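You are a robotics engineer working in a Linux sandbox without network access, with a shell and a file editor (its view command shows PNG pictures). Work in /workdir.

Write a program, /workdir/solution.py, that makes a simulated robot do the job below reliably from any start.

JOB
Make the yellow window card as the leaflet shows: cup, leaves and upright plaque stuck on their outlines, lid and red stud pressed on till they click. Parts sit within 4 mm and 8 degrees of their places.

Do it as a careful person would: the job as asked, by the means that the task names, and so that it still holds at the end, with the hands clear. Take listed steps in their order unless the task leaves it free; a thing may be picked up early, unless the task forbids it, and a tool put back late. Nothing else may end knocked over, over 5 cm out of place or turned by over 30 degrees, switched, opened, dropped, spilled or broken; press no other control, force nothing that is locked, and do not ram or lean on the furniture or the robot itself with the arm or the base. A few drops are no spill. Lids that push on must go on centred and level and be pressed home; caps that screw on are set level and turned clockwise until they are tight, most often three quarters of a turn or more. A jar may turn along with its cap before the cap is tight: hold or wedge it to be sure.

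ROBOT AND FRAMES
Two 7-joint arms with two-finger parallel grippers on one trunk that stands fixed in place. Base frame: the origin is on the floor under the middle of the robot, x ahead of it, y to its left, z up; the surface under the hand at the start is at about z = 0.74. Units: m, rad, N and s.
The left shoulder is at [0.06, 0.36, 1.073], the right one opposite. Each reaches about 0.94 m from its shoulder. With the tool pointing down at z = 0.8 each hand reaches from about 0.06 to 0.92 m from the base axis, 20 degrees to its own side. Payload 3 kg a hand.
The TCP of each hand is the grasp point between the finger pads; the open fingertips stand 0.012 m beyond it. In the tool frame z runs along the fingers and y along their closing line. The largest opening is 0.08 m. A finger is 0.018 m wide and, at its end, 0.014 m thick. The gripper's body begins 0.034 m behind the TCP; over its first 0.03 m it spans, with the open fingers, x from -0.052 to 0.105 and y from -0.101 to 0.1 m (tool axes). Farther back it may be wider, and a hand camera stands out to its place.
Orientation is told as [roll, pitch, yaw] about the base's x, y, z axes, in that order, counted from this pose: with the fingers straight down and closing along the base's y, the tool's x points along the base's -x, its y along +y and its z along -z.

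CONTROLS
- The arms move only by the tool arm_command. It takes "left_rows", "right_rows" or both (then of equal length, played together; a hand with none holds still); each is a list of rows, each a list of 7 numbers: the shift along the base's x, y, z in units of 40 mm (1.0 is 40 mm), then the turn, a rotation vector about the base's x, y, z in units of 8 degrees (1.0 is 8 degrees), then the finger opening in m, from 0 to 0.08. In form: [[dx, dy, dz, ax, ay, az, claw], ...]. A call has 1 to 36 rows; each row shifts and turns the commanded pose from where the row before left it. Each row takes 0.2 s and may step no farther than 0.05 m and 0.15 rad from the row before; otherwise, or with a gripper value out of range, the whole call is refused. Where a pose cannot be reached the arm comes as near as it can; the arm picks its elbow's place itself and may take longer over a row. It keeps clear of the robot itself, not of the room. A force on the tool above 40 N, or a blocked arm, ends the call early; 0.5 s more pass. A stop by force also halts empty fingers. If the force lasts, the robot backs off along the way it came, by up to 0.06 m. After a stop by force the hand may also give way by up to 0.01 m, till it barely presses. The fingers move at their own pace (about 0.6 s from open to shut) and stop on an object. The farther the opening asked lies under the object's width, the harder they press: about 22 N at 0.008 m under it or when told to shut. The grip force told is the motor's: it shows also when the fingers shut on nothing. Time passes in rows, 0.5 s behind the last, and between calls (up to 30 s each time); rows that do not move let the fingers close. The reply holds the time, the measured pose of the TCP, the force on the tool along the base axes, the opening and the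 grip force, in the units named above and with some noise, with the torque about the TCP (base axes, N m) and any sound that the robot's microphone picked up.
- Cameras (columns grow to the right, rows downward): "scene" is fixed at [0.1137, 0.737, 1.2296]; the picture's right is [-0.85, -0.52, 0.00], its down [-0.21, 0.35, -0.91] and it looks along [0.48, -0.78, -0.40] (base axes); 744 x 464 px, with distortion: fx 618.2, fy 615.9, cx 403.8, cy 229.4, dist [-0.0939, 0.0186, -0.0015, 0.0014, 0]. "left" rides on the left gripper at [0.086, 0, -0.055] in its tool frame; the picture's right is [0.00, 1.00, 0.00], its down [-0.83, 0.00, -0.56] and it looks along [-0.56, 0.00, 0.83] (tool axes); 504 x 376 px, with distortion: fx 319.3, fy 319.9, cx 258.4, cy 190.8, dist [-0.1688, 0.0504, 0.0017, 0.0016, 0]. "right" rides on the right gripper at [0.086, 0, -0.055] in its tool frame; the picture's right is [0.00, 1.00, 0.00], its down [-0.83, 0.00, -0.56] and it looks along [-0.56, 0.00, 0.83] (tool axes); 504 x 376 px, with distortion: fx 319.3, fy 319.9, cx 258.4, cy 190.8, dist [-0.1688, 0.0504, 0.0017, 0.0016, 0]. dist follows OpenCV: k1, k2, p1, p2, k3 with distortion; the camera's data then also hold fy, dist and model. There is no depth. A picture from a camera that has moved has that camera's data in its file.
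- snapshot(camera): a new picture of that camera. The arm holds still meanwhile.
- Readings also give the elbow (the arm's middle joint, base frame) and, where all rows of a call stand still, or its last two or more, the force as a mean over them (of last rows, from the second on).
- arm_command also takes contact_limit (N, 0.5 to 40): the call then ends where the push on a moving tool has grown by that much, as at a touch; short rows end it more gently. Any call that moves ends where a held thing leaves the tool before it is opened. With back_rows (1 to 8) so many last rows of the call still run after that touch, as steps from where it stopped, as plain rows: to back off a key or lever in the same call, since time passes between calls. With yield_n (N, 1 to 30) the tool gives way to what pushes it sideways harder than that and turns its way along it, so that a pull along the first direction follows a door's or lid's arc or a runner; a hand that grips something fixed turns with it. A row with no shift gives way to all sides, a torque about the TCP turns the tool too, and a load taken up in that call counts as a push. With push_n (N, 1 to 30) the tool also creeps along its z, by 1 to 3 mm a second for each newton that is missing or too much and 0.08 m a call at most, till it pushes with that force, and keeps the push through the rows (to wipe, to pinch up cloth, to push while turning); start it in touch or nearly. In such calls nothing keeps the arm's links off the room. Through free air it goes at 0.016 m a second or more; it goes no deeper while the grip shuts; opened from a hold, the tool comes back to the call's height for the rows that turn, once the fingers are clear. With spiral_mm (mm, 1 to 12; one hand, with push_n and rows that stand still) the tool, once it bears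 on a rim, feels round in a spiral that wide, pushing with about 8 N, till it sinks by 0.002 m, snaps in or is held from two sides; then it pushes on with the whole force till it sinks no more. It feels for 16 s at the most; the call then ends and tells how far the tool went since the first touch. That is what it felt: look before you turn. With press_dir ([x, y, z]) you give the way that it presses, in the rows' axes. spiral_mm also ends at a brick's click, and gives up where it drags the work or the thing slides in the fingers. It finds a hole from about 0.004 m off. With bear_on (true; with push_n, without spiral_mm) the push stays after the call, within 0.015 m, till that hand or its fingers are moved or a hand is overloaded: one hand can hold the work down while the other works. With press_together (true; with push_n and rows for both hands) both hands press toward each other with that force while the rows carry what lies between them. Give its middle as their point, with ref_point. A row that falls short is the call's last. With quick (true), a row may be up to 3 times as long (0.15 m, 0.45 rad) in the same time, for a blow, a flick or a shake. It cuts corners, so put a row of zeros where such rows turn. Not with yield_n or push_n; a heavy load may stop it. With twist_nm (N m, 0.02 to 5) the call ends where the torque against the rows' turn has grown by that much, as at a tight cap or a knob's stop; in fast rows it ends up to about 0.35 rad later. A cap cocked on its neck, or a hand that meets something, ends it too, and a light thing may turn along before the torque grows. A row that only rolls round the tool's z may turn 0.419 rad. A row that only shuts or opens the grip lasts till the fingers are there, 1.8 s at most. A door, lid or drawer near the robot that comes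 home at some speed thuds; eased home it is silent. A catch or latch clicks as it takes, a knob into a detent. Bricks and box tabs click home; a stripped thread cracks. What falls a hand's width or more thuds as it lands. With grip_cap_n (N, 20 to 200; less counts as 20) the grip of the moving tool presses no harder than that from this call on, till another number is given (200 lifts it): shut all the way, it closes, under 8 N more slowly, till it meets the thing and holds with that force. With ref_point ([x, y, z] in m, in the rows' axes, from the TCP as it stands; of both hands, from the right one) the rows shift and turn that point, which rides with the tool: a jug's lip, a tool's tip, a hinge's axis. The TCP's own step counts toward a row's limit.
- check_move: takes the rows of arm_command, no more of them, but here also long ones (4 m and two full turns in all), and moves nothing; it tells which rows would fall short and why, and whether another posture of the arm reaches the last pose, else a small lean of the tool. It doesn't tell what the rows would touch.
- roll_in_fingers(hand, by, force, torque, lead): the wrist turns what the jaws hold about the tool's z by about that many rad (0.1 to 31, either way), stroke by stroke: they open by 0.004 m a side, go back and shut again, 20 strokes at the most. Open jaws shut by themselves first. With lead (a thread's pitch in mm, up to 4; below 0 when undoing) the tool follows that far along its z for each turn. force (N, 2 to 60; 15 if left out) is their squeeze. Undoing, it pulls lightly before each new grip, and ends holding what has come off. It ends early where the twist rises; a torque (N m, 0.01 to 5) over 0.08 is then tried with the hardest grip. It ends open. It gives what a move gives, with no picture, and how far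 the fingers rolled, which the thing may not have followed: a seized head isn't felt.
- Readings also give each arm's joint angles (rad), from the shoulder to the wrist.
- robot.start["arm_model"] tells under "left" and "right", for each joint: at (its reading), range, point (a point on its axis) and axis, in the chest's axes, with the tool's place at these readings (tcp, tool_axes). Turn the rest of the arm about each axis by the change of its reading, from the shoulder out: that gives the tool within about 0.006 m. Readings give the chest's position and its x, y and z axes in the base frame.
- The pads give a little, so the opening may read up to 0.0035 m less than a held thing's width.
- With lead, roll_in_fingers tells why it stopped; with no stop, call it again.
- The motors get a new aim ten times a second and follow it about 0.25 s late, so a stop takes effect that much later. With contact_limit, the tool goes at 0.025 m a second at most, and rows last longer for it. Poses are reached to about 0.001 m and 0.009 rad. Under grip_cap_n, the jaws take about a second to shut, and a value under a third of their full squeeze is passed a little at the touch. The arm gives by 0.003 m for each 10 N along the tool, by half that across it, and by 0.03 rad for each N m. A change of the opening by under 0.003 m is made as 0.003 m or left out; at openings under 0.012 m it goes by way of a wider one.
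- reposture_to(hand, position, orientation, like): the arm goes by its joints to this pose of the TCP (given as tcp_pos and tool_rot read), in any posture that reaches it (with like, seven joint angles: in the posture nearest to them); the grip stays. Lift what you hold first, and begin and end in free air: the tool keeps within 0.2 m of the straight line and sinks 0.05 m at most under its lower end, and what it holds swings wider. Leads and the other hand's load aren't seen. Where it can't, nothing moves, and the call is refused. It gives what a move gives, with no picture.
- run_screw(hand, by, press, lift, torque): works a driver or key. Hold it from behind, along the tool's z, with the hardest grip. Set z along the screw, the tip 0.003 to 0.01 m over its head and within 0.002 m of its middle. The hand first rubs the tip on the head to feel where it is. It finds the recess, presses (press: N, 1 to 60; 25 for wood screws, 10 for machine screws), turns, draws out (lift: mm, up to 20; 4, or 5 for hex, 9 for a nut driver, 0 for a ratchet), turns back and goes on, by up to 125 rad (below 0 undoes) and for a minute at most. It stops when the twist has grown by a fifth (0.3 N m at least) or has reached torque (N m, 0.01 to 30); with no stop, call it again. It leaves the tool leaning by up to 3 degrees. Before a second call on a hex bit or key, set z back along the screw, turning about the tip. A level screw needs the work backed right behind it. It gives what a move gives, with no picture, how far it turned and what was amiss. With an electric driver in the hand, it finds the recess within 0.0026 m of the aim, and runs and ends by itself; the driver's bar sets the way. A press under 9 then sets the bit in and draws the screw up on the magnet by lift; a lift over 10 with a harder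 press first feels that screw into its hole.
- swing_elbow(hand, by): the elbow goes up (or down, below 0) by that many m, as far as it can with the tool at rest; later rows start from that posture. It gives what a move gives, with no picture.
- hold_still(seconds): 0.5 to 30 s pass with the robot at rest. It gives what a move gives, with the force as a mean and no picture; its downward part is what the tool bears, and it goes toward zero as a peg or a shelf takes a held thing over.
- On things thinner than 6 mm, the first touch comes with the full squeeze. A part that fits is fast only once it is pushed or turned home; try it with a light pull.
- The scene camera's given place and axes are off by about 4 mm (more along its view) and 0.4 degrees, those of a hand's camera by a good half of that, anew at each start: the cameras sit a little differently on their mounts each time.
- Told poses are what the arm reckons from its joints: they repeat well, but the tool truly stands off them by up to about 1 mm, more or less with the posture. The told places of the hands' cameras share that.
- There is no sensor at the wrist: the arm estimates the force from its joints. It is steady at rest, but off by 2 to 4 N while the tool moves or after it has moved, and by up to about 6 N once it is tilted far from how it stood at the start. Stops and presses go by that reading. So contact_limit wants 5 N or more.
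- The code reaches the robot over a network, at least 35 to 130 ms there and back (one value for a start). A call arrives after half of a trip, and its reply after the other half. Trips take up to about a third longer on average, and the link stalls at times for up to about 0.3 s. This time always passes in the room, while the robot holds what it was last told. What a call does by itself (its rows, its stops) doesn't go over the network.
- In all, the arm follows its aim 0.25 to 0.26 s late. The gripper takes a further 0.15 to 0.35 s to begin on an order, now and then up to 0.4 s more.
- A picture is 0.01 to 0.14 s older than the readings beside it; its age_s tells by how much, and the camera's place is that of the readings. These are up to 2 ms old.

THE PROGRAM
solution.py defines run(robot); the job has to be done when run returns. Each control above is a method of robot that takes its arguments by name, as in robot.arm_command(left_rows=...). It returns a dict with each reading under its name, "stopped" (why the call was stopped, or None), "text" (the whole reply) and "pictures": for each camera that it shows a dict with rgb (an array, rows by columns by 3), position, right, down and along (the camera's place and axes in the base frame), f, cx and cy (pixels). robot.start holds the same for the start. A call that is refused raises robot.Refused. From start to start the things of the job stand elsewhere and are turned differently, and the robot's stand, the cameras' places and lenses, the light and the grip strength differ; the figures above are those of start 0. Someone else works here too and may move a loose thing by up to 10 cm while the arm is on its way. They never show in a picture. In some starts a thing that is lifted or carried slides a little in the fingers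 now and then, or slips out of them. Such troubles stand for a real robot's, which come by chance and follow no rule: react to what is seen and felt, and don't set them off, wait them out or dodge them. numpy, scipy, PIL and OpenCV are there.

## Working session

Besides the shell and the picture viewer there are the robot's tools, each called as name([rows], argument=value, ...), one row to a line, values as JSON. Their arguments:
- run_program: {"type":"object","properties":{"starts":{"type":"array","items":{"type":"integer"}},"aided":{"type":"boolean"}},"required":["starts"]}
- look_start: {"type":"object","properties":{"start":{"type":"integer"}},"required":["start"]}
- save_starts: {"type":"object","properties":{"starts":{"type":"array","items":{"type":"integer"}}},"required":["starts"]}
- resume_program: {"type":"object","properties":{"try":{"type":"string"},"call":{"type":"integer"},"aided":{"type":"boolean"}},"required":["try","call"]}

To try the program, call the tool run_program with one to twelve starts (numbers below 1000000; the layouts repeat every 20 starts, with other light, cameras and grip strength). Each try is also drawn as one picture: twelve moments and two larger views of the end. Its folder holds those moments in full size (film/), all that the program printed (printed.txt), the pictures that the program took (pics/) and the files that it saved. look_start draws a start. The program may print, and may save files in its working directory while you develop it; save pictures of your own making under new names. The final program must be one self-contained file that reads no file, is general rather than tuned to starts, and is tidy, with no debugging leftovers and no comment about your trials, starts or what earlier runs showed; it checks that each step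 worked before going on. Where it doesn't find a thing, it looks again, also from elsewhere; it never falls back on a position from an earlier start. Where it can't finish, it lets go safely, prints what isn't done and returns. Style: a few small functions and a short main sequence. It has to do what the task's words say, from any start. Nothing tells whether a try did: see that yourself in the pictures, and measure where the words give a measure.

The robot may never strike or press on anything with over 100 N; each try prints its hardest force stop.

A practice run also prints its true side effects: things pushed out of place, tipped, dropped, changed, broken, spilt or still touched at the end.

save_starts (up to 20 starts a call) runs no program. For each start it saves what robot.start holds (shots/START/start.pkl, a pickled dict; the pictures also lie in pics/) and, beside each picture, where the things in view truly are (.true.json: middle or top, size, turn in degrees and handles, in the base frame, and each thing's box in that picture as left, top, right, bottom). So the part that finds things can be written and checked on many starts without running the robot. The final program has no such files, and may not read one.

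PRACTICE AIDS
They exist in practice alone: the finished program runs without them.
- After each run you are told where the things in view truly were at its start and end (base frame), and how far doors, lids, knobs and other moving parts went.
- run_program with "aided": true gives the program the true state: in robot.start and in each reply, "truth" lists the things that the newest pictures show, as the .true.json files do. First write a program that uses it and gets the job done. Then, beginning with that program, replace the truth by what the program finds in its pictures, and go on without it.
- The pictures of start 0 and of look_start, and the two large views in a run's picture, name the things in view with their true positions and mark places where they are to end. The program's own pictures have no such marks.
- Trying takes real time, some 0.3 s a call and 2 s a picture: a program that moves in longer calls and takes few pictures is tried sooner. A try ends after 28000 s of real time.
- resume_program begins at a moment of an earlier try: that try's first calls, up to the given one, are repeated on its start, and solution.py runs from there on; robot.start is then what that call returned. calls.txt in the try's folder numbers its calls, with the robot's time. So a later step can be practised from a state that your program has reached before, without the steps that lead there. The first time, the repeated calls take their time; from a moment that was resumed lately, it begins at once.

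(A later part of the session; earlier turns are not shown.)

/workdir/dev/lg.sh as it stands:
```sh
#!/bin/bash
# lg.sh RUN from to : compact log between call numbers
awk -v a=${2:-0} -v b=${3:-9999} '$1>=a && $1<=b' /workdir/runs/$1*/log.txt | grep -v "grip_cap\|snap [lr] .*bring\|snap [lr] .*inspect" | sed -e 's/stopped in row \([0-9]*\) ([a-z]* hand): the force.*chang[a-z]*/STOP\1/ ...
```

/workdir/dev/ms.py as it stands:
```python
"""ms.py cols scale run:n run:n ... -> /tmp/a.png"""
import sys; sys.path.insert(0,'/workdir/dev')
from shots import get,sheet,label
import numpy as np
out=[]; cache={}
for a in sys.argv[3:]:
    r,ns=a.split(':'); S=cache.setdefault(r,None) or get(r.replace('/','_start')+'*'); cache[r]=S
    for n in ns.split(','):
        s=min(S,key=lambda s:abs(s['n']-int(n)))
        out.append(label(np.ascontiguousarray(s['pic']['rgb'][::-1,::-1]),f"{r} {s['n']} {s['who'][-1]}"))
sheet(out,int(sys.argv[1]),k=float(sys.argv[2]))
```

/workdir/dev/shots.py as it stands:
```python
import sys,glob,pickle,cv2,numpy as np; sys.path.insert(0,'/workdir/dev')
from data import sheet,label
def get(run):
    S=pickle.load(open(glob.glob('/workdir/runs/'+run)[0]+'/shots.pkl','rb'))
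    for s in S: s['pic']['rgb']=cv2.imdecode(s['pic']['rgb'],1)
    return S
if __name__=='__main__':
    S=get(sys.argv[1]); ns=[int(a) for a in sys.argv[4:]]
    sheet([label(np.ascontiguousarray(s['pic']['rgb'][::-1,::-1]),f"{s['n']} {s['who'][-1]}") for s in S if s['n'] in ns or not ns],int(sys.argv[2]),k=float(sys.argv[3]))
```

run_program(starts=[201,202,203,205,206,207], aided=true)

```text
start 201: the program ran to its end; ended at 366 s after 217 calls; force stops 0; side effects: none; picture: runs/037_start201/film.png
truly, at the start (base frame, m): yellow window card middle [0.586, -0.028, 0.754], turned 21.0 degrees; shaker cup middle [0.475, 0.121, 0.758], turned 178.0 degrees; gold shaker bead middle [0.57, 0.112, 0.754], turned -95.0 degrees; gold shaker bead middle [0.747, -0.053, 0.754], turned 136.0 degrees; gold shaker bead middle [0.698, 0.089, 0.754], turned -53.0 degrees; stick-on leaf middle [0.68, -0.235, 0.761], turned -90.0 degrees; stick-on leaf middle [0.68, -0.305, 0.761], turned -90.0 degrees; stick-on plaque middle [0.6, -0.27, 0.761], turned -90.0 degrees; shaker lid middle [0.755, 0.253, 0.753], turned -171.0 degrees; red press stud middle [0.745, -0.275, 0.755], turned -51.0 degrees; yellow window card cover middle [0.496, -0.072, 0.76], turned to 11.0 degrees (shut 180.0, open 0.0); pink project board middle [0.59, -0.035, 0.749], turned -90.0 degrees; window card leaflet middle [0.876, -0.095, 0.873], turned -91.0 degrees
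truly, at the end (base frame, m): yellow window card middle [0.584, -0.03, 0.754], turned 21.0 degrees; shaker cup middle [0.573, -0.001, 0.759], turned 179.0 degrees; gold shaker bead middle [0.563, -0.006, 0.759], turned -96.0 degrees; gold shaker bead middle [0.583, -0.007, 0.759], turned 124.0 degrees; gold shaker bead middle [0.576, 0.01, 0.759], turned -52.0 degrees; stick-on leaf middle [0.68, -0.235, 0.761], turned -90.0 degrees; stick-on leaf middle [0.68, -0.305, 0.761], turned -90.0 degrees; stick-on plaque middle [0.6, -0.27, 0.761], turned -90.0 degrees; shaker lid middle [0.755, 0.253, 0.753], turned -171.0 degrees; red press stud middle [0.745, -0.275, 0.755], turned -51.0 degrees; yellow window card cover middle [0.494, -0.073, 0.76], turned to 10.9 degrees (shut 180.0, open 0.0)
truly, parts that move: yellow window card cover turns from 180 (shut) to 0 (open) degrees: 11 at the start, 10.9 to 11 on the way, 10.9 at the end
Not done: beads, lid, fold, stud, first leaf, second leaf, plaque (no bead is in sight).

start 202: the program ran to its end; ended at 206 s after 134 calls; force stops 0; side effects: none; picture: runs/037_start202/film.png
truly, at the start (base frame, m): yellow window card middle [0.683, 0.053, 0.754], turned 125.0 degrees; shaker cup middle [0.696, 0.394, 0.758], turned -10.0 degrees; gold shaker bead middle [0.862, 0.366, 0.754], turned 59.0 degrees; gold shaker bead middle [0.767, 0.312, 0.754], turned -109.0 degrees; gold shaker bead middle [0.755, 0.19, 0.754], turned -44.0 degrees; stick-on leaf middle [0.83, -0.135, 0.761], turned -90.0 degrees; stick-on leaf middle [0.83, -0.205, 0.761], turned -90.0 degrees; stick-on plaque middle [0.75, -0.17, 0.761], turned -90.0 degrees; shaker lid middle [0.593, 0.242, 0.755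], turned -97.0 degrees; red press stud middle [0.675, -0.213, 0.755], turned -146.0 degrees; pink project board middle [0.74, 0.065, 0.749], turned -90.0 degrees; yellow window card cover middle [0.747, -0.023, 0.76], turned to 11.0 degrees (shut 180.0, open 0.0)
truly, at the end (base frame, m): yellow window card middle [0.686, 0.051, 0.754], turned 125.0 degrees; shaker cup middle [0.661, 0.034, 0.76], turned -6.0 degrees; gold shaker bead middle [0.663, 0.026, 0.759], turned 52.0 degrees; gold shaker bead middle [0.67, 0.04, 0.759], turned -99.0 degrees; gold shaker bead middle [0.654, 0.042, 0.759], turned -41.0 degrees; stick-on leaf middle [0.83, -0.135, 0.761], turned -90.0 degrees; stick-on leaf middle [0.83, -0.205, 0.761], turned -90.0 degrees; stick-on plaque middle [0.75, -0.17, 0.761], turned -90.0 degrees; shaker lid middle [0.593, 0.242, 0.755], turned -97.0 degrees; red press stud middle [0.675, -0.213, 0.755], turned -146.0 degrees
truly, parts that move: yellow window card cover turns from 180 (shut) to 0 (open) degrees: 11 at the start, 11 to 11 on the way, 11 at the end
Not done: beads, lid, fold, stud, first leaf, second leaf, plaque (no bead is in sight).

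start 203: the program ran to its end; ended at 436 s after 294 calls; force stops 0; side effects: none; picture: runs/037_start203/film.png
truly, at the start (base frame, m): yellow window card middle [0.59, 0.058, 0.754], turned -8.0 degrees; shaker cup middle [0.537, 0.296, 0.758], turned -99.0 degrees; gold shaker bead middle [0.518, 0.381, 0.754], turned 140.0 degrees; gold shaker bead middle [0.561, 0.421, 0.754], turned -76.0 degrees; gold shaker bead middle [0.763, 0.331, 0.744], turned -125.0 degrees; stick-on leaf middle [0.68, -0.135, 0.761], turned -90.0 degrees; stick-on leaf middle [0.68, -0.205, 0.761], turned -90.0 degrees; stick-on plaque middle [0.6, -0.17, 0.761], turned -90.0 degrees; shaker lid middle [0.7, 0.364, 0.755], turned 28.0 degrees; red press stud middle [0.722, -0.001, 0.755], turned 100.0 degrees; yellow window card cover middle [0.491, 0.063, 0.76], turned to 11.0 degrees (shut 180.0, open 0.0); pink project board middle [0.59, 0.065, 0.749], turned -90.0 degrees; window card leaflet middle [0.928, -0.016, 0.873], turned -108.0 degrees
truly, at the end (base frame, m): yellow window card middle [0.627, -0.029, 0.754], turned -89.0 degrees; shaker cup middle [0.658, -0.029, 0.76], turned -178.0 degrees; gold shaker bead middle [0.67, -0.034, 0.759], turned 66.0 degrees; gold shaker bead middle [0.658, -0.023, 0.759], turned -149.0 degrees; gold shaker bead middle [0.646, -0.034, 0.759], turned 156.0 degrees; stick-on leaf middle [0.596, -0.043, 0.756], turned 126.0 degrees; stick-on leaf middle [0.601, -0.013, 0.756], turned -124.0 degrees; stick-on plaque middle [0.566, -0.03, 0.756], turned -89.0 degrees; shaker lid middle [0.658, -0.029, 0.766], turned -51.0 degrees; red press stud middle [0.608, -0.067, 0.758], turned -167.0 degrees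; pink project board middle [0.59, 0.065, 0.749], turned -90.0 degrees
truly, parts that move: yellow window card cover turns from 180 (shut) to 0 (open) degrees: 11 at the start, 11 to 180.1 on the way, 179.7 at the end
The card is made.

start 205: the program ran to its end; ended at 431 s after 294 calls; force stops 0; side effects: none; picture: runs/037_start205/film.png
truly, at the start (base frame, m): yellow window card middle [0.713, 0.065, 0.754], turned -107.0 degrees; shaker cup middle [0.559, 0.142, 0.758], turned 95.0 degrees; gold shaker bead middle [0.676, 0.322, 0.754], turned -46.0 degrees; gold shaker bead middle [0.604, 0.231, 0.754], turned -7.0 degrees; gold shaker bead middle [0.727, 0.431, 0.754], turned 29.0 degrees; stick-on leaf middle [0.78, -0.135, 0.761], turned -90.0 degrees; stick-on leaf middle [0.78, -0.205, 0.761], turned -90.0 degrees; stick-on plaque middle [0.7, -0.17, 0.761], turned -90.0 degrees; shaker lid middle [0.755, 0.281, 0.757], turned -90.0 degrees; red press stud middle [0.785, -0.287, 0.755], turned 100.0 degrees; yellow window card cover middle [0.734, 0.163, 0.76], turned to 11.0 degrees (shut 180.0, open 0.0); pink project board middle [0.69, 0.065, 0.749], turned -90.0 degrees
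truly, at the end (base frame, m): yellow window card middle [0.624, -0.03, 0.754], turned -90.0 degrees; shaker cup middle [0.654, -0.03, 0.759], turned 115.0 degrees; gold shaker bead middle [0.664, -0.036, 0.759], turned -26.0 degrees; gold shaker bead middle [0.654, -0.018, 0.759], turned 14.0 degrees; gold shaker bead middle [0.644, -0.035, 0.759], turned 50.0 degrees; stick-on leaf middle [0.593, -0.043, 0.756], turned 125.0 degrees; stick-on leaf middle [0.597, -0.012, 0.756], turned -125.0 degrees; stick-on plaque middle [0.561, -0.029, 0.756], turned -90.0 degrees; shaker lid middle [0.655, -0.03, 0.766], turned -70.0 degrees; red press stud middle [0.604, -0.067, 0.758], turned -168.0 degrees
truly, parts that move: yellow window card cover turns from 180 (shut) to 0 (open) degrees: 11 at the start, 11 to 180.1 on the way, 179.7 at the end
The card is made.

start 206: the program ran to its end; ended at 489 s after 348 calls; force stops 0; side effects: none; picture: runs/037_start206/film.png
truly, at the start (base frame, m): yellow window card middle [0.72, -0.135, 0.754], turned -90.0 degrees; shaker cup middle [0.57, 0.109, 0.758], turned 20.0 degrees; gold shaker bead middle [0.636, 0.131, 0.754], turned -84.0 degrees; gold shaker bead middle [0.588, -0.069, 0.754], turned -112.0 degrees; gold shaker bead middle [0.617, -0.102, 0.754], turned 75.0 degrees; stick-on leaf middle [0.78, -0.285, 0.761], turned -90.0 degrees; stick-on leaf middle [0.78, -0.355, 0.761], turned -90.0 degrees; stick-on plaque middle [0.7, -0.32, 0.761], turned -90.0 degrees; shaker lid middle [0.798, 0.078, 0.756], turned 171.0 degrees; red press stud middle [0.749, -0.211, 0.755], turned -138.0 degrees; yellow window card cover middle [0.711, -0.036, 0.76], turned to 11.0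 degrees (shut 180.0, open 0.0); pink project board middle [0.69, -0.085, 0.749], turned -90.0 degrees
truly, at the end (base frame, m): yellow window card middle [0.631, -0.035, 0.754], turned -89.0 degrees; shaker cup middle [0.66, -0.035, 0.759], turned 31.0 degrees; gold shaker bead middle [0.654, -0.027, 0.759], turned -85.0 degrees; gold shaker bead middle [0.669, -0.032, 0.759], turned -110.0 degrees; gold shaker bead middle [0.652, -0.044, 0.759], turned 76.0 degrees; stick-on leaf middle [0.604, -0.018, 0.756], turned -125.0 degrees; stick-on leaf middle [0.598, -0.047, 0.756], turned 126.0 degrees; stick-on plaque middle [0.609, -0.128, 0.752], turned -90.0 degrees; shaker lid middle [0.66, -0.035, 0.766], turned 112.0 degrees; red press stud middle [0.611, -0.072, 0.758], turned -47.0 degrees
truly, parts that move: yellow window card cover turns from 180 (shut) to 0 (open) degrees: 11 at the start, 10.9 to 180.1 on the way, 179.7 at the end
Not done: plaque (the plaque cannot be picked up).

start 207: the program ran to its end; ended at 485 s after 342 calls; force stops 0; side effects: none; picture: runs/037_start207/film.png
truly, at the start (base frame, m): yellow window card middle [0.546, 0.185, 0.755], turned -171.0 degrees; shaker cup middle [0.495, 0.318, 0.758], turned 45.0 degrees; gold shaker bead middle [0.419, 0.092, 0.754], turned -84.0 degrees; gold shaker bead middle [0.539, 0.442, 0.754], turned 131.0 degrees; gold shaker bead middle [0.671, 0.315, 0.754], turned 45.0 degrees; stick-on leaf middle [0.63, -0.135, 0.761], turned -90.0 degrees; stick-on leaf middle [0.63, -0.205, 0.761], turned -90.0 degrees; stick-on plaque middle [0.55, -0.17, 0.761], turned -90.0 degrees; shaker lid middle [0.64, 0.411, 0.755], turned 122.0 degrees; red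 press stud middle [0.713, -0.256, 0.745], turned -75.0 degrees; yellow window card cover middle [0.642, 0.209, 0.762], turned to 11.0 degrees (shut 180.0, open 0.0); pink project board middle [0.54, 0.065, 0.749], turned -90.0 degrees
truly, at the end (base frame, m): yellow window card middle [0.589, -0.032, 0.754], turned -89.0 degrees; shaker cup middle [0.617, -0.031, 0.759], turned 125.0 degrees; gold shaker bead middle [0.606, -0.037, 0.759], turned -3.0 degrees; gold shaker bead middle [0.617, -0.02, 0.759], turned -147.0 degrees; gold shaker bead middle [0.625, -0.04, 0.759], turned 85.0 degrees; stick-on leaf middle [0.557, -0.046, 0.756], turned 126.0 degrees; stick-on leaf middle [0.561, -0.017, 0.756], turned -124.0 degrees; stick-on plaque middle [0.527, -0.033, 0.756], turned -89.0 degrees; shaker lid middle [0.617, -0.031, 0.766], turned -155.0 degrees; red press stud middle [0.57, -0.069, 0.758], turned 17.0 degrees; pink project board middle [0.54, 0.065, 0.749], turned -90.0 degrees; yellow window card cover middle [0.58, -0.032, 0.753], turned to 179.7 degrees (shut 180.0, open 0.0)
truly, parts that move: yellow window card cover turns from 180 (shut) to 0 (open) degrees: 11 at the start, 10.9 to 180.1 on the way, 179.7 at the end
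The card is made.
```

```bash
cd /workdir; dev/lg.sh 037_start201 37 125 250 | grep "inspect\|check_hold\|c6"; dev/lg.sh 037_start202 37 125 250 | grep "inspect"; echo;  dev/lg.sh 037_start206 262 300 150 | grep -v "track_card True"; grep -h "left the tool" runs/037*/log.txt | cut -c1-100; python dev/ms.py 3 1.05 037/201:101 037/202:101 037/206:283,285,290,292
```

```text
38 inspect cup 1.0 [0 0.2 -0.1][-20.5 -0.8 -0.1]Terr[-0.5 -0.7 1.4] yaw179.0
48 check_hold True bead [0.53, 0.57, 0.17] [0.7 0 -16.2][0 -0.2 0] Terr[0.4 -0.5 0] yaw-96.0
50 check_hold True bead [0.57, 0.6, 0.23] [1.0 -0.1 -16.3][0 -1.3 0] Terr[1.1 0.2 -0.4] yaw-95.0
52     l c6 z 0.78 w 0.0144 F [0.1, -0.6, 1.1] STOP7  
59 inspect bead 0.57 [-11.0 -0.4 0.1][-20.6 -0.3 0]Terr[-0.9 -0.6 1.1] yaw-96.0
69 check_hold True bead [0.45, 0.62, 0.12] [0.6 0 -16.0][0 0.3 0] Terr[0.5 0.1 0.3] yaw-53.0
71 check_hold True bead [0.6, 0.62, 0.15] [1.1 0.1 -16.2][0 -0.5 0] Terr[0 -0.3 -0.1] yaw-52.0
73     l c6 z 0.7797 w 0.0144 F [0, 0.2, 1.2] STOP8  
80 inspect bead 0.5 [6.4 9.2 -0.1][-20.6 -0.2 0.1]Terr[-0.8 -0.3 1.3] yaw-52.0 [-8.5 -1.4 0][-20.6 -0.2 0.1]Terr[1.9 -0.6 1.3] yaw-96.0
91 check_hold True bead [0.6, 0.65, 0.1] [0.3 0.3 -16.0][0 0.4 -0.1] Terr[0.5 0.5 -0.4] yaw137.0
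93 check_hold True bead [0.78, 0.65, 0.25] [0.2 0.1 -16.0][0 0.9 0] Terr[0.1 0.4 -0.2] yaw124.0
95     r c6 z 0.7798 w 0.0143 F [-0.8, 0.6, 1.3] STOP7 
102 inspect bead 0.6 [-10.7 -0.7 0][-20.8 -0.3 0]Terr[-0.5 0.1 0.8] yaw-96.0 [6.6 9.1 0][-20.8 -0.3 0]Terr[-0.8 0.4 0.9] yaw-52.0
38 inspect cup 1.0 [-0.5 0.5 0][-124.9 -0.1 -0.7]Terr[-0.6 0.6 -0.1] yaw-5.0
59 inspect bead 0.93 [-7.0 0.8 0.1][-124.9 0.3 -0.4]Terr[-0.8 0.5 0.3] yaw49.0
80 inspect bead 0.8 [-7.0 0.7 0.1][-124.8 0.3 -0.4]Terr[-0.1 0.9 0.3] yaw49.0 [10.0 -0.5 -0.1][-124.8 0.2 -0.4]Terr[-0.8 0.5 0.3] yaw-39.0
101 inspect bead 0.7 [-7.6 2.2 0.1][-124.8 0.3 -0.4]Terr[-0.1 0.4 0.4] yaw52.0 [10.8 0.9 -0.1][-124.8 0.3 -0.4]Terr[-0.4 0.2 0.3] yaw-41.0

262   snap r stick_on/pick
264   snap r pick/grasp
266     r c8 z 0.7751 w 0.0696 F [0.2, 0.2, -0.6] STOP4 
267 grasp False right plaque [608.2 -127.7 751.2][0.3 0 0] grip [ 0. -0.  0.]
269   snap r stick_on/pick
271   snap r pick/grasp
273     r c8 z 0.7746 w 0.0696 F [0.3, -1.2, 0.6] STOP4 
274 grasp False right plaque [608.3 -128.0 751.3][0.3 0 0] grip [ 0. -0.  0.]
276   snap r stick_on/pick
278   snap r pick/grasp
280     r c8 z 0.7748 w 0.0696 F [-1.5, 0.2, 0.8] STOP5 
281 grasp False right plaque [608.2 -128.0 751.1][0.3 0 0] grip [ 0. -0.  0.]
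283   snap r stick_on/pick
285   snap r pick/grasp
287     r c8 z 0.7748 w 0.0696 F [0.4, -0.8, 0.7] STOP5 
288 grasp False right plaque [608.1 -127.9 751.2][0.2 0 0] grip [ 0. -0.  0.]
290   snap r stick_on/pick
292   snap r pick/grasp
294     r c8 z 0.7748 w 0.0696 F [-1.3, -0.5, 0.9] STOP5 
295 grasp False right plaque [608.1 -127.8 751.3][0.4 0 0] grip [ 0. -0.  0.]
297   snap r stick_on/pick
299   snap r pick/grasp
255     r {} z 0.8389 w 0.0 F [-0.9, 1.0, 0.2] stopped in row 9 (right hand): the held thing left th
```

View /tmp/a.png

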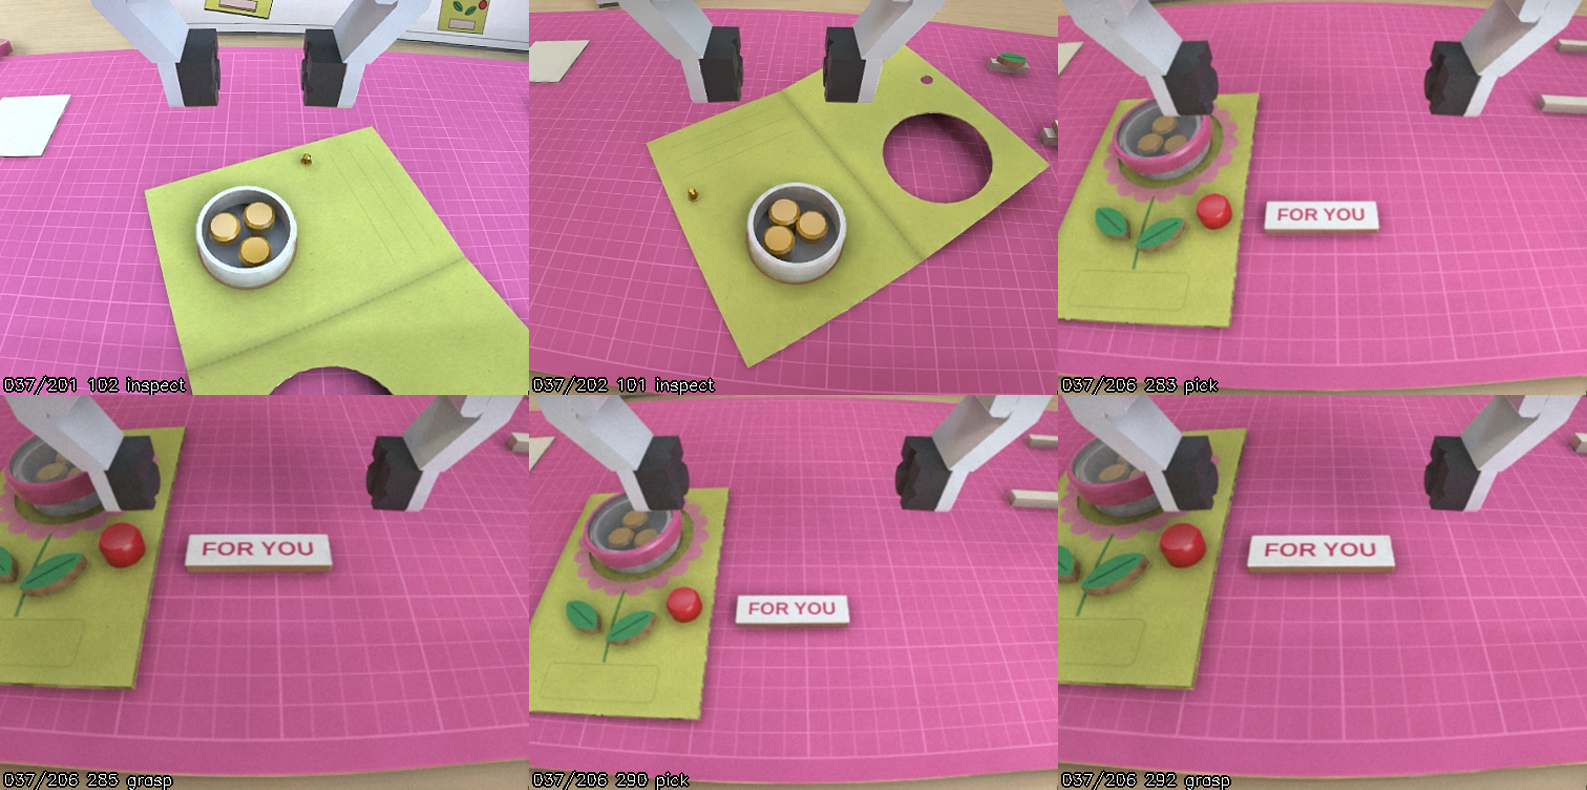

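```bash
cd /workdir; ls; ls dev; cat dev/mk.sh; cat dev/p1.py
```

```text
dev
pics
runs
shots
solution.py
start0
base.py
collect.py
colours.py
core0.py
data.py
debug.py
e1.py
e10.py
e11.py
e12.py
e13.py
e14.py
e15.py
e16.py
e17.py
e2.py
e3.py
e4.py
e5.py
e6.py
e7.py
e8.py
e9.py
layouts.py
lg.sh
mk.sh
models0.py
mont.py
ms.py
ok035.py
p1.py
p2.py
p3.py
see0.py
shots.py
vis.py
#!/bin/bash
# mk.sh          -> final;  mk.sh dev [STOP step] -> with logging
cd /workdir; cat dev/p1.py dev/p2.py dev/p3.py > solution.py
if [ "$1" = dev ]; then cat dev/debug.py >> solution.py; echo "STOP='$2'" >> solution.py; fi
python -c "import ast;ast.parse(open('solution.py').read())" && wc -l solution.py
"""Makes the yellow window card: cup, beads, lid, fold, stud, leaves and plaque.

Poses are 4 x 4 matrices in metres. A thing's origin is the middle of its foot and it is
gripped along its y. A hand's origin is its TCP, with x away from its camera and z up the
fingers. The card's origin lies under the middle of its back panel, with x away from the
hinge and y toward the window.
"""
from collections import namedtuple
from itertools import product

import cv2
import numpy as np
from scipy.spatial.transform import Rotation

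TABLE, BOARD = 0.740, 0.750
HOVER, CLOSE = 0.075, 0.03
TRIES = 6


class Unfinished(Exception):
    """A step cannot be done."""


# ---------------------------------------------------------------- poses

def pose(x=0.0, y=0.0, z=0.0, yaw=0.0, lean=0.0, roll=0.0):
    """Angles in degrees; a positive lean points the fingers away from the camera."""
    out = np.eye(4)
    out[:3, :3] = Rotation.from_euler('xyz', [roll, -lean, yaw], degrees=True).as_matrix()
    out[:3, 3] = x, y, z
    return out


def angles(of):
    roll, pitch, yaw = Rotation.from_matrix(of[:3, :3]).as_euler('xyz', degrees=True)
    return np.array([yaw, -pitch, roll])


def wrap(angle, middle=0.0, period=360.0):
    return (angle - middle + period / 2) % period - period / 2 + middle


def carry(by, points):
    return points @ by[:3, :3].T + by[:3, 3]


def within(frame, thing):
    return np.linalg.inv(frame) @ thing


def raised(thing, height):
    return pose(z=height) @ thing


def gap(a, b):
    return np.linalg.norm(a[:2, 3] - b[:2, 3])


def nearest(things, to, limit=np.inf):
    return min((t for t in things if gap(t, to) < limit), key=lambda t: gap(t, to), default=None)


# ---------------------------------------------------------------- what the parts look like

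def edges(corners, wall=0.0, step=3.0):
    """Short edges along (x, y, z) corners in mm, the inside to their left, over a wall."""
    corners = np.array(corners, float)
    points = [np.linspace(a, b, int(np.linalg.norm(b - a) / step) + 1, endpoint=False)
              for a, b in zip(corners, corners[1:])]
    points = np.vstack(points + [corners[-1]])
    points = np.c_[points, np.full(len(points), wall)] / 1000
    return np.stack([points[:-1], points[1:]], 1)


def circle(radius, z, wall=0.0, count=40):
    turn = np.linspace(0, 2 * np.pi, count + 1)
    return edges(np.c_[radius * np.cos(turn), radius * np.sin(turn), z + 0 * turn], wall, np.inf)


def oblong(x, y, z, wall=0.0):
    return edges([(x, y, z), (-x, y, z), (-x, -y, z), (x, -y, z), (x, y, z)], wall)


def leaf_outline():
    side = [(13.7 * t, 6.5 * (1 - t * t), 5.4) for t in np.linspace(1, -1, 17)]
    return edges(side + [(-x, -y, z) for x, y, z in side[1:]])


def open_card_outline():
    back = edges([(-50, -75, 1.3), (50, -75, 1.3), (50, 75, 1.3), (-50, 75, 1.3)], 1.3, 4)
    cover = np.vstack([edges([(0, 75, 0), (-100, 75, 0), (-100, -75, 0), (0, -75, 0)], 1.3, 12),
                       circle(33, 0, count=24)[:, ::-1] + [-0.05, 0.03, 0, 0]])
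    cover[..., :3] = carry(pose(-0.05, 0, 0.0013, lean=-12), cover[..., :3])
    return np.vstack([back, cover])


def pads_outline():
    pad = edges([(9, 40.2, -0.3), (9, 40.3, 6.2), (9, 48.5, 6.4), (-9, 48.2, 6.8),
                 (-9, 49.5, 6.6), (-9, 49.3, -8.6), (-9, 38.5, -8.4)], step=2)
    return np.vstack([pad, pad[:, ::-1] * [1, -1, 1, 1]])


# Hue, its spread, and the least and most saturation.
COLOURS = {'pink': (-30, 22, 0.25, 1), 'gold': (37, 13, 0.42, 1), 'red': (-3, 13, 0.42, 1),
           'green': (135, 45, 0.15, 1), 'yellow': (66, 20, 0.25, 0.75), 'wood': (35, 14, 0.21, 0.45),
           'white': (0, 180, 0, 0.22), 'any': (0, 180, 0, 1)}

# Across the outline the tone falls by the contrast at least; period is the turn that looks alike.
Look = namedtuple('Look', 'outline colour tone contrast share radius height period')
LOOKS = {
    'card': Look(open_card_outline(), 'yellow', 'yellow', 0.06, 0.4, 0.09, 0.008, 360),
    'shut card': Look(np.vstack([oblong(50, 75, 2.6, 2.6), circle(33, 2.6)[:, ::-1] + [0, 0.03, 0, 0]]),
                      'yellow', 'yellow', 0.06, 0.4, 0.09, 0.003, 360),
    'cup': Look(np.vstack([circle(23.7, 16.5, 16.5), circle(20.9, 16.5)[:, ::-1]]),
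                'white', 'white', 0.025, 0.6, 0.024, 0.016, 0),
    'lid': Look(circle(25, 9.8), 'pink', 'green', 0.025, 0.65, 0.028, 0.010, 0),
    'bead': Look(circle(7.75, 8.2, 6.2), 'gold', 'warm', 0.05, 0.35, 0.008, 0.008, 0),
    'stud': Look(circle(8.1, 8.3, 7.8), 'red', 'warm', 0.05, 0.35, 0.009, 0.008, 0),
    'leaf': Look(leaf_outline(), 'green', 'green', 0.07, 0.5, 0.014, 0.013, 180),
    'plaque': Look(oblong(8, 27.9, 5), 'white', 'white', 0.03, 0.6, 0.029, 0.013, 180),
}
PADS = Look(pads_outline(), 'any', 'dark', 0.06, 0.5, 0, 0, 0)


# ---------------------------------------------------------------- seeing

class View:
    """A hand camera's picture, its place corrected by the camera's mounting error."""

    def __init__(self, picture, mount=np.eye(4)):
        told = pose(*picture['position'])
        told[:3, :3] = np.array([picture['right'], picture['down'], picture['along']]).T
        self.picture, self.pose = picture, told @ mount
        self.eye = self.pose[:3, 3]
        rgb = cv2.GaussianBlur(picture['rgb'].astype(np.float32), (0, 0), 0.6) + 2
        r, g, b = cv2.split(rgb / cv2.GaussianBlur(rgb.sum(2), (0, 0), 12)[..., None])
        self.tone = {'warm': r - b, 'green': g - r, 'yellow': 2 * g - r - b,
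                     'white': np.minimum(np.minimum(r, g), b), 'dark': -rgb.max(2) / 255}
        hue, sat, _ = cv2.split(cv2.cvtColor(rgb / 255, cv2.COLOR_RGB2HSV))
        self.colour = {name: np.float32((abs(wrap(hue - mid)) <= spread) & (low <= sat) & (sat <= high))
                       for name, (mid, spread, low, high) in COLOURS.items()}
        rows, columns = np.indices(hue.shape)
        self.colour['white'][(rows > 0.72 * len(hue)) & (abs(columns - picture['cx']) > 0.33 * picture['f'])] = 0

    def pixels(self, points):
        lens = self.picture
        seen = (points - self.eye) @ self.pose[:3, :3]
        x, y = np.moveaxis(np.clip(seen[..., :2] / np.maximum(seen[..., 2:], 1e-3), -2, 2), -1, 0)
        k1, k2, p1, p2, k3 = lens['dist']
        rr = x * x + y * y
        gain = 1 + rr * (k1 + rr * (k2 + rr * k3))
        x, y = x * gain + 2 * p1 * x * y + p2 * (rr + 2 * x * x), y * gain + 2 * p2 * x * y + p1 * (rr + 2 * y * y)
        return np.stack([lens['cx'] + lens['f'] * x, lens['cy'] + lens['fy'] * y], -1)

    def shows(self, thing):
        """Whether the thing's place lies well inside the picture, clear of the fingers."""
        column, row = self.pixels(thing[:3, 3]) / self.picture['rgb'].shape[1::-1]
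        return 0.1 < column < 0.9 and 0.12 < row < 0.64


def sample(image, pixels):
    return cv2.remap(image, np.float32(pixels), None, cv2.INTER_LINEAR, borderValue=np.nan)


def plane(x, y, z, cell):
    """A level grid of points over the ranges x and y."""
    xs, ys = np.mgrid[x[0]:x[1]:cell, y[0]:y[1]:cell]
    return np.dstack([xs, ys, z + 0 * xs])


def edges_near(view, look, thing, reach):
    """The outline's points, the picture's edges within reach (pixels) of them and their normals."""
    ends, wall = look.outline[..., :3].copy(), look.outline[:, 0, 3]
    eye = within(thing, view.pose)[:3, 3]
    ends[..., 2] -= (wall * (np.cross(eye - ends[:, 0], ends[:, 1] - ends[:, 0])[:, 2] > 0))[:, None]
    drawn = view.pixels(carry(thing, ends))
    normal = (drawn[:, 1] - drawn[:, 0])[:, ::-1] * [-1, 1]
    normal /= np.linalg.norm(normal, axis=1, keepdims=True) + 1e-9
    steps = np.arange(-reach, reach + 0.01, 0.125)
    across = drawn.mean(1)[:, None] + steps[:, None] * normal[:, None]
    side = 1.25 * normal[:, None]
    tone = view.tone[look.tone]
    fall = np.nan_to_num(sample(tone, across - side) - sample(tone, across + side)) / look.contrast
    fall *= sample(cv2.dilate(view.colour[look.colour], np.ones((7, 7))), across) > 0.5
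    best = (np.minimum(fall, 3) + 0.1 * fall - 0.5 * abs(steps) / reach).argmax(1)
    fall *= abs(steps - steps[best, None]) < 2
    peak = np.maximum(fall - 0.8 * fall.max(1, keepdims=True), 0) + 1e-9
    found = drawn.mean(1) + (peak @ steps / peak.sum(1))[:, None] * normal
    return ends.mean(1), found, normal, fall.max(1) > 1


def fit(view, look, guess, spread, reach=0.005):
    """Lays the outline on the picture's edges. Gives the pose and the share of edges that agree.

    spread is how far the guess may be off: mm along its x, y, z, then yaw, lean, roll in degrees.
    """
    def moved(by):
        return guess @ pose(*by[:3] / 1000, *by[3:])

    def miss(by):
        return ((view.pixels(carry(moved(by), points)) - found) * normal).sum(1)

    change, prior = np.zeros(6), np.array(spread, float) ** -2
    reach *= view.picture['f'] / np.linalg.norm(guess[:3, 3] - view.eye)
    for span in np.maximum([reach, reach * 0.7, reach * 0.4, reach * 0.2, 0], 3):
        points, found, normal, strong = edges_near(view, look, moved(change), span)
        slope = np.array([miss(change + small) - miss(change) for small in 0.01 * np.eye(6)]) * 100
        for slack in span / np.array([1, 2, 3, 5]):
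            error = miss(change)
            weighted = slope * strong / (1 + (error / slack) ** 2) ** 2 / (2 * slack) ** 2
            change -= np.linalg.solve(weighted @ slope.T + np.diag(prior), weighted @ error + prior * change)
    return moved(change), np.mean(strong & (abs(miss(change)) < 1.3))


def guesses(view, look, board):
    """Rough poses, on or beside the board, where the picture falls off in tone along the outline."""
    cell = 0.007 if look.period == 360 else 0.002
    grid = plane(board[0] + [-0.1, 0.1], board[1] + [-0.12, 0.12], BOARD + look.height, cell)
    pixels = view.pixels(grid)
    tone = sample(view.tone[look.tone], pixels)
    own, pink, wood = (np.nan_to_num(sample(view.colour[c], pixels)) for c in (look.colour, 'pink', 'wood'))
    ground = cv2.GaussianBlur(pink + wood, (0, 0), (0.007 + look.radius) / cell) > 0.55
    ground |= over(board, grid, 0.01)
    core = 2 * round(0.35 * look.radius / cell) + 1
    cells = np.flatnonzero(ground & ((cv2.blur(own, (core, core)) > 0.45) | (look.colour == 'pink')))
    ends = look.outline[..., :3]
    outward = np.cross(ends[:, 1] - ends[:, 0], [0, 0, 1])
    outward *= cell / np.linalg.norm(outward, axis=1, keepdims=True)
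    yaws = np.arange(0, max(look.period, 1), 5 if look.period == 360 else 10)
    scores = np.zeros((len(yaws), len(cells)))
    for score, yaw in zip(scores, yaws):
        inner, outer = (np.rint(carry(pose(yaw=yaw), ends.mean(1) + way * outward) / cell).astype(int)
                        @ [grid.shape[1], 1, 0] for way in (-1, 1))
        fall = tone.take(cells[:, None] + inner, mode='clip') - tone.take(cells[:, None] + outer, mode='clip')
        score += np.fmin(np.fmax(fall / look.contrast / 1.5, 0), 1).mean(1)
    places, best = grid.reshape(-1, 3)[cells, :2], scores.max(0, initial=0)
    for _ in range(6):
        if best.max(initial=0) < 0.45:
            break
        at = best.argmax()
        yield pose(*places[at], BOARD + 0.008 * (look.period == 180), yaws[scores[:, at].argmax()])
        best[np.linalg.norm(places - places[at], axis=1) < 1.4 * look.radius] = 0


def settle(view, kind, thing, level):
    """The thing measured anew, knowing the level at which it rests, and how well it is seen."""
    look, ray = LOOKS[kind], thing[:3, 3] - view.eye
    guess = pose(*ray * (level - thing[2, 3]) / ray[2]) @ thing
    return fit(view, look, guess, (5, 5, 0.5, 10 if look.period else 0.1, 0.5, 0.5))


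def over(board, points, margin=0.0):
    return (abs(points[..., :2] - board.mean(1)) < np.ptp(board, axis=1) / 2 + margin).all(-1)


def measure(view, kind, guess, board):
    """The pose of a resting thing near the guess, and how well it is seen."""
    look = LOOKS[kind]
    if look.period == 360:
        return fit(view, look, guess, (10, 10, 1, 5, 0.5, 0.5), 0.012)
    if kind in ('cup', 'lid'):
        tilts = [pose(), pose(lean=15), pose(lean=-15), pose(roll=15), pose(roll=-15)]
        fits = [fit(view, look, guess @ tilt, (8, 8, 6, 0.1, 8, 8)) for tilt in tilts]
        return max(fits, key=lambda f: f[1] + 3 * f[0][2, 2])
    thing, share = fit(view, look, guess, (8, 8, 6, 10 if look.period else 0.1, 0.1, 0.1))
    if look.period:
        return thing, share
    on_board, on_table = (settle(view, kind, thing, level) for level in (BOARD, TABLE))
    likely = 0.15 * over(board, on_board[0][:3, 3]) - 0.15 * (not over(board, on_table[0][:3, 3], 0.004))
    return on_board if on_board[1] + likely >= on_table[1] else on_table


def find(views, kind, board, known=()):
    """The things of this kind that the pictures show, at known places or others, best seen first."""
    look, things = LOOKS[kind], []
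    fits = [(*measure(view, kind, guess, board), view) for view in views
            for guess in (*guesses(view, look, board), *filter(view.shows, known))]
    for thing, share, view in sorted(fits, key=lambda f: -f[1]):
        if kind == 'plaque':
            turned = thing @ pose(yaw=180)
            thing = max(thing, turned, key=lambda t: lettering(view, t))
            share *= lettering(view, thing) > 0.4
        resting = TABLE - 0.01 < thing[2, 3] < BOARD + 0.025
        if share > look.share and resting and nearest(things, thing, look.radius) is None:
            things.append(thing)
    return things


def find_board(views):
    """The x and y ranges of the pink board."""
    grid = plane((0.25, 1.05), (-0.65, 0.65), BOARD, 0.002)
    pink = np.any([sample(view.colour['pink'], view.pixels(grid)) > 0.5 for view in views], 0)
    pink = cv2.morphologyEx(np.uint8(pink), cv2.MORPH_OPEN, np.ones((15, 15)))
    if pink.sum() < 10000:
        raise Unfinished('the board is not in sight')
    return np.percentile(grid[pink > 0, :2], [0.3, 99.7], axis=0).T


def lettering(view, plaque):
    """How well the plaque reads FOR YOU with the top of the letters toward its x."""
    letters = cv2.putText(np.zeros((60, 300), np.uint8), 'FOR YOU', (5, 50), cv2.FONT_HERSHEY_SIMPLEX, 1.8, 255, 7)
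    x, y, width, height = cv2.boundingRect(letters)
    letters = np.pad(cv2.resize(np.float32(letters[y:y + height, x:x + width]), (170, 26)), 8)
    grid = plane((-0.0051, 0.0053), (-0.0231, 0.0233), 0.005, 0.00025)[::-1, ::-1]
    ink = -np.nan_to_num(sample(view.tone['white'], view.pixels(carry(plaque, grid))))
    return cv2.matchTemplate(ink, cv2.GaussianBlur(letters, (0, 0), 2), cv2.TM_CCOEFF_NORMED).max()


def mounting_error(picture, hand):
    """The camera's true pose in its told one, from where the open hand's pads show."""
    view = View(picture)
    fits = [fit(view, PADS, hand @ pose(*shift), (3, 3, 3, 0.25, 0.25, 0.25))
            for shift in product((0, -0.005, 0.005), repeat=3)]
    pads, share = max(fits, key=lambda f: f[1])
    return within(view.pose, hand @ within(pads, view.pose)) if share > PADS.share else np.eye(4)
```

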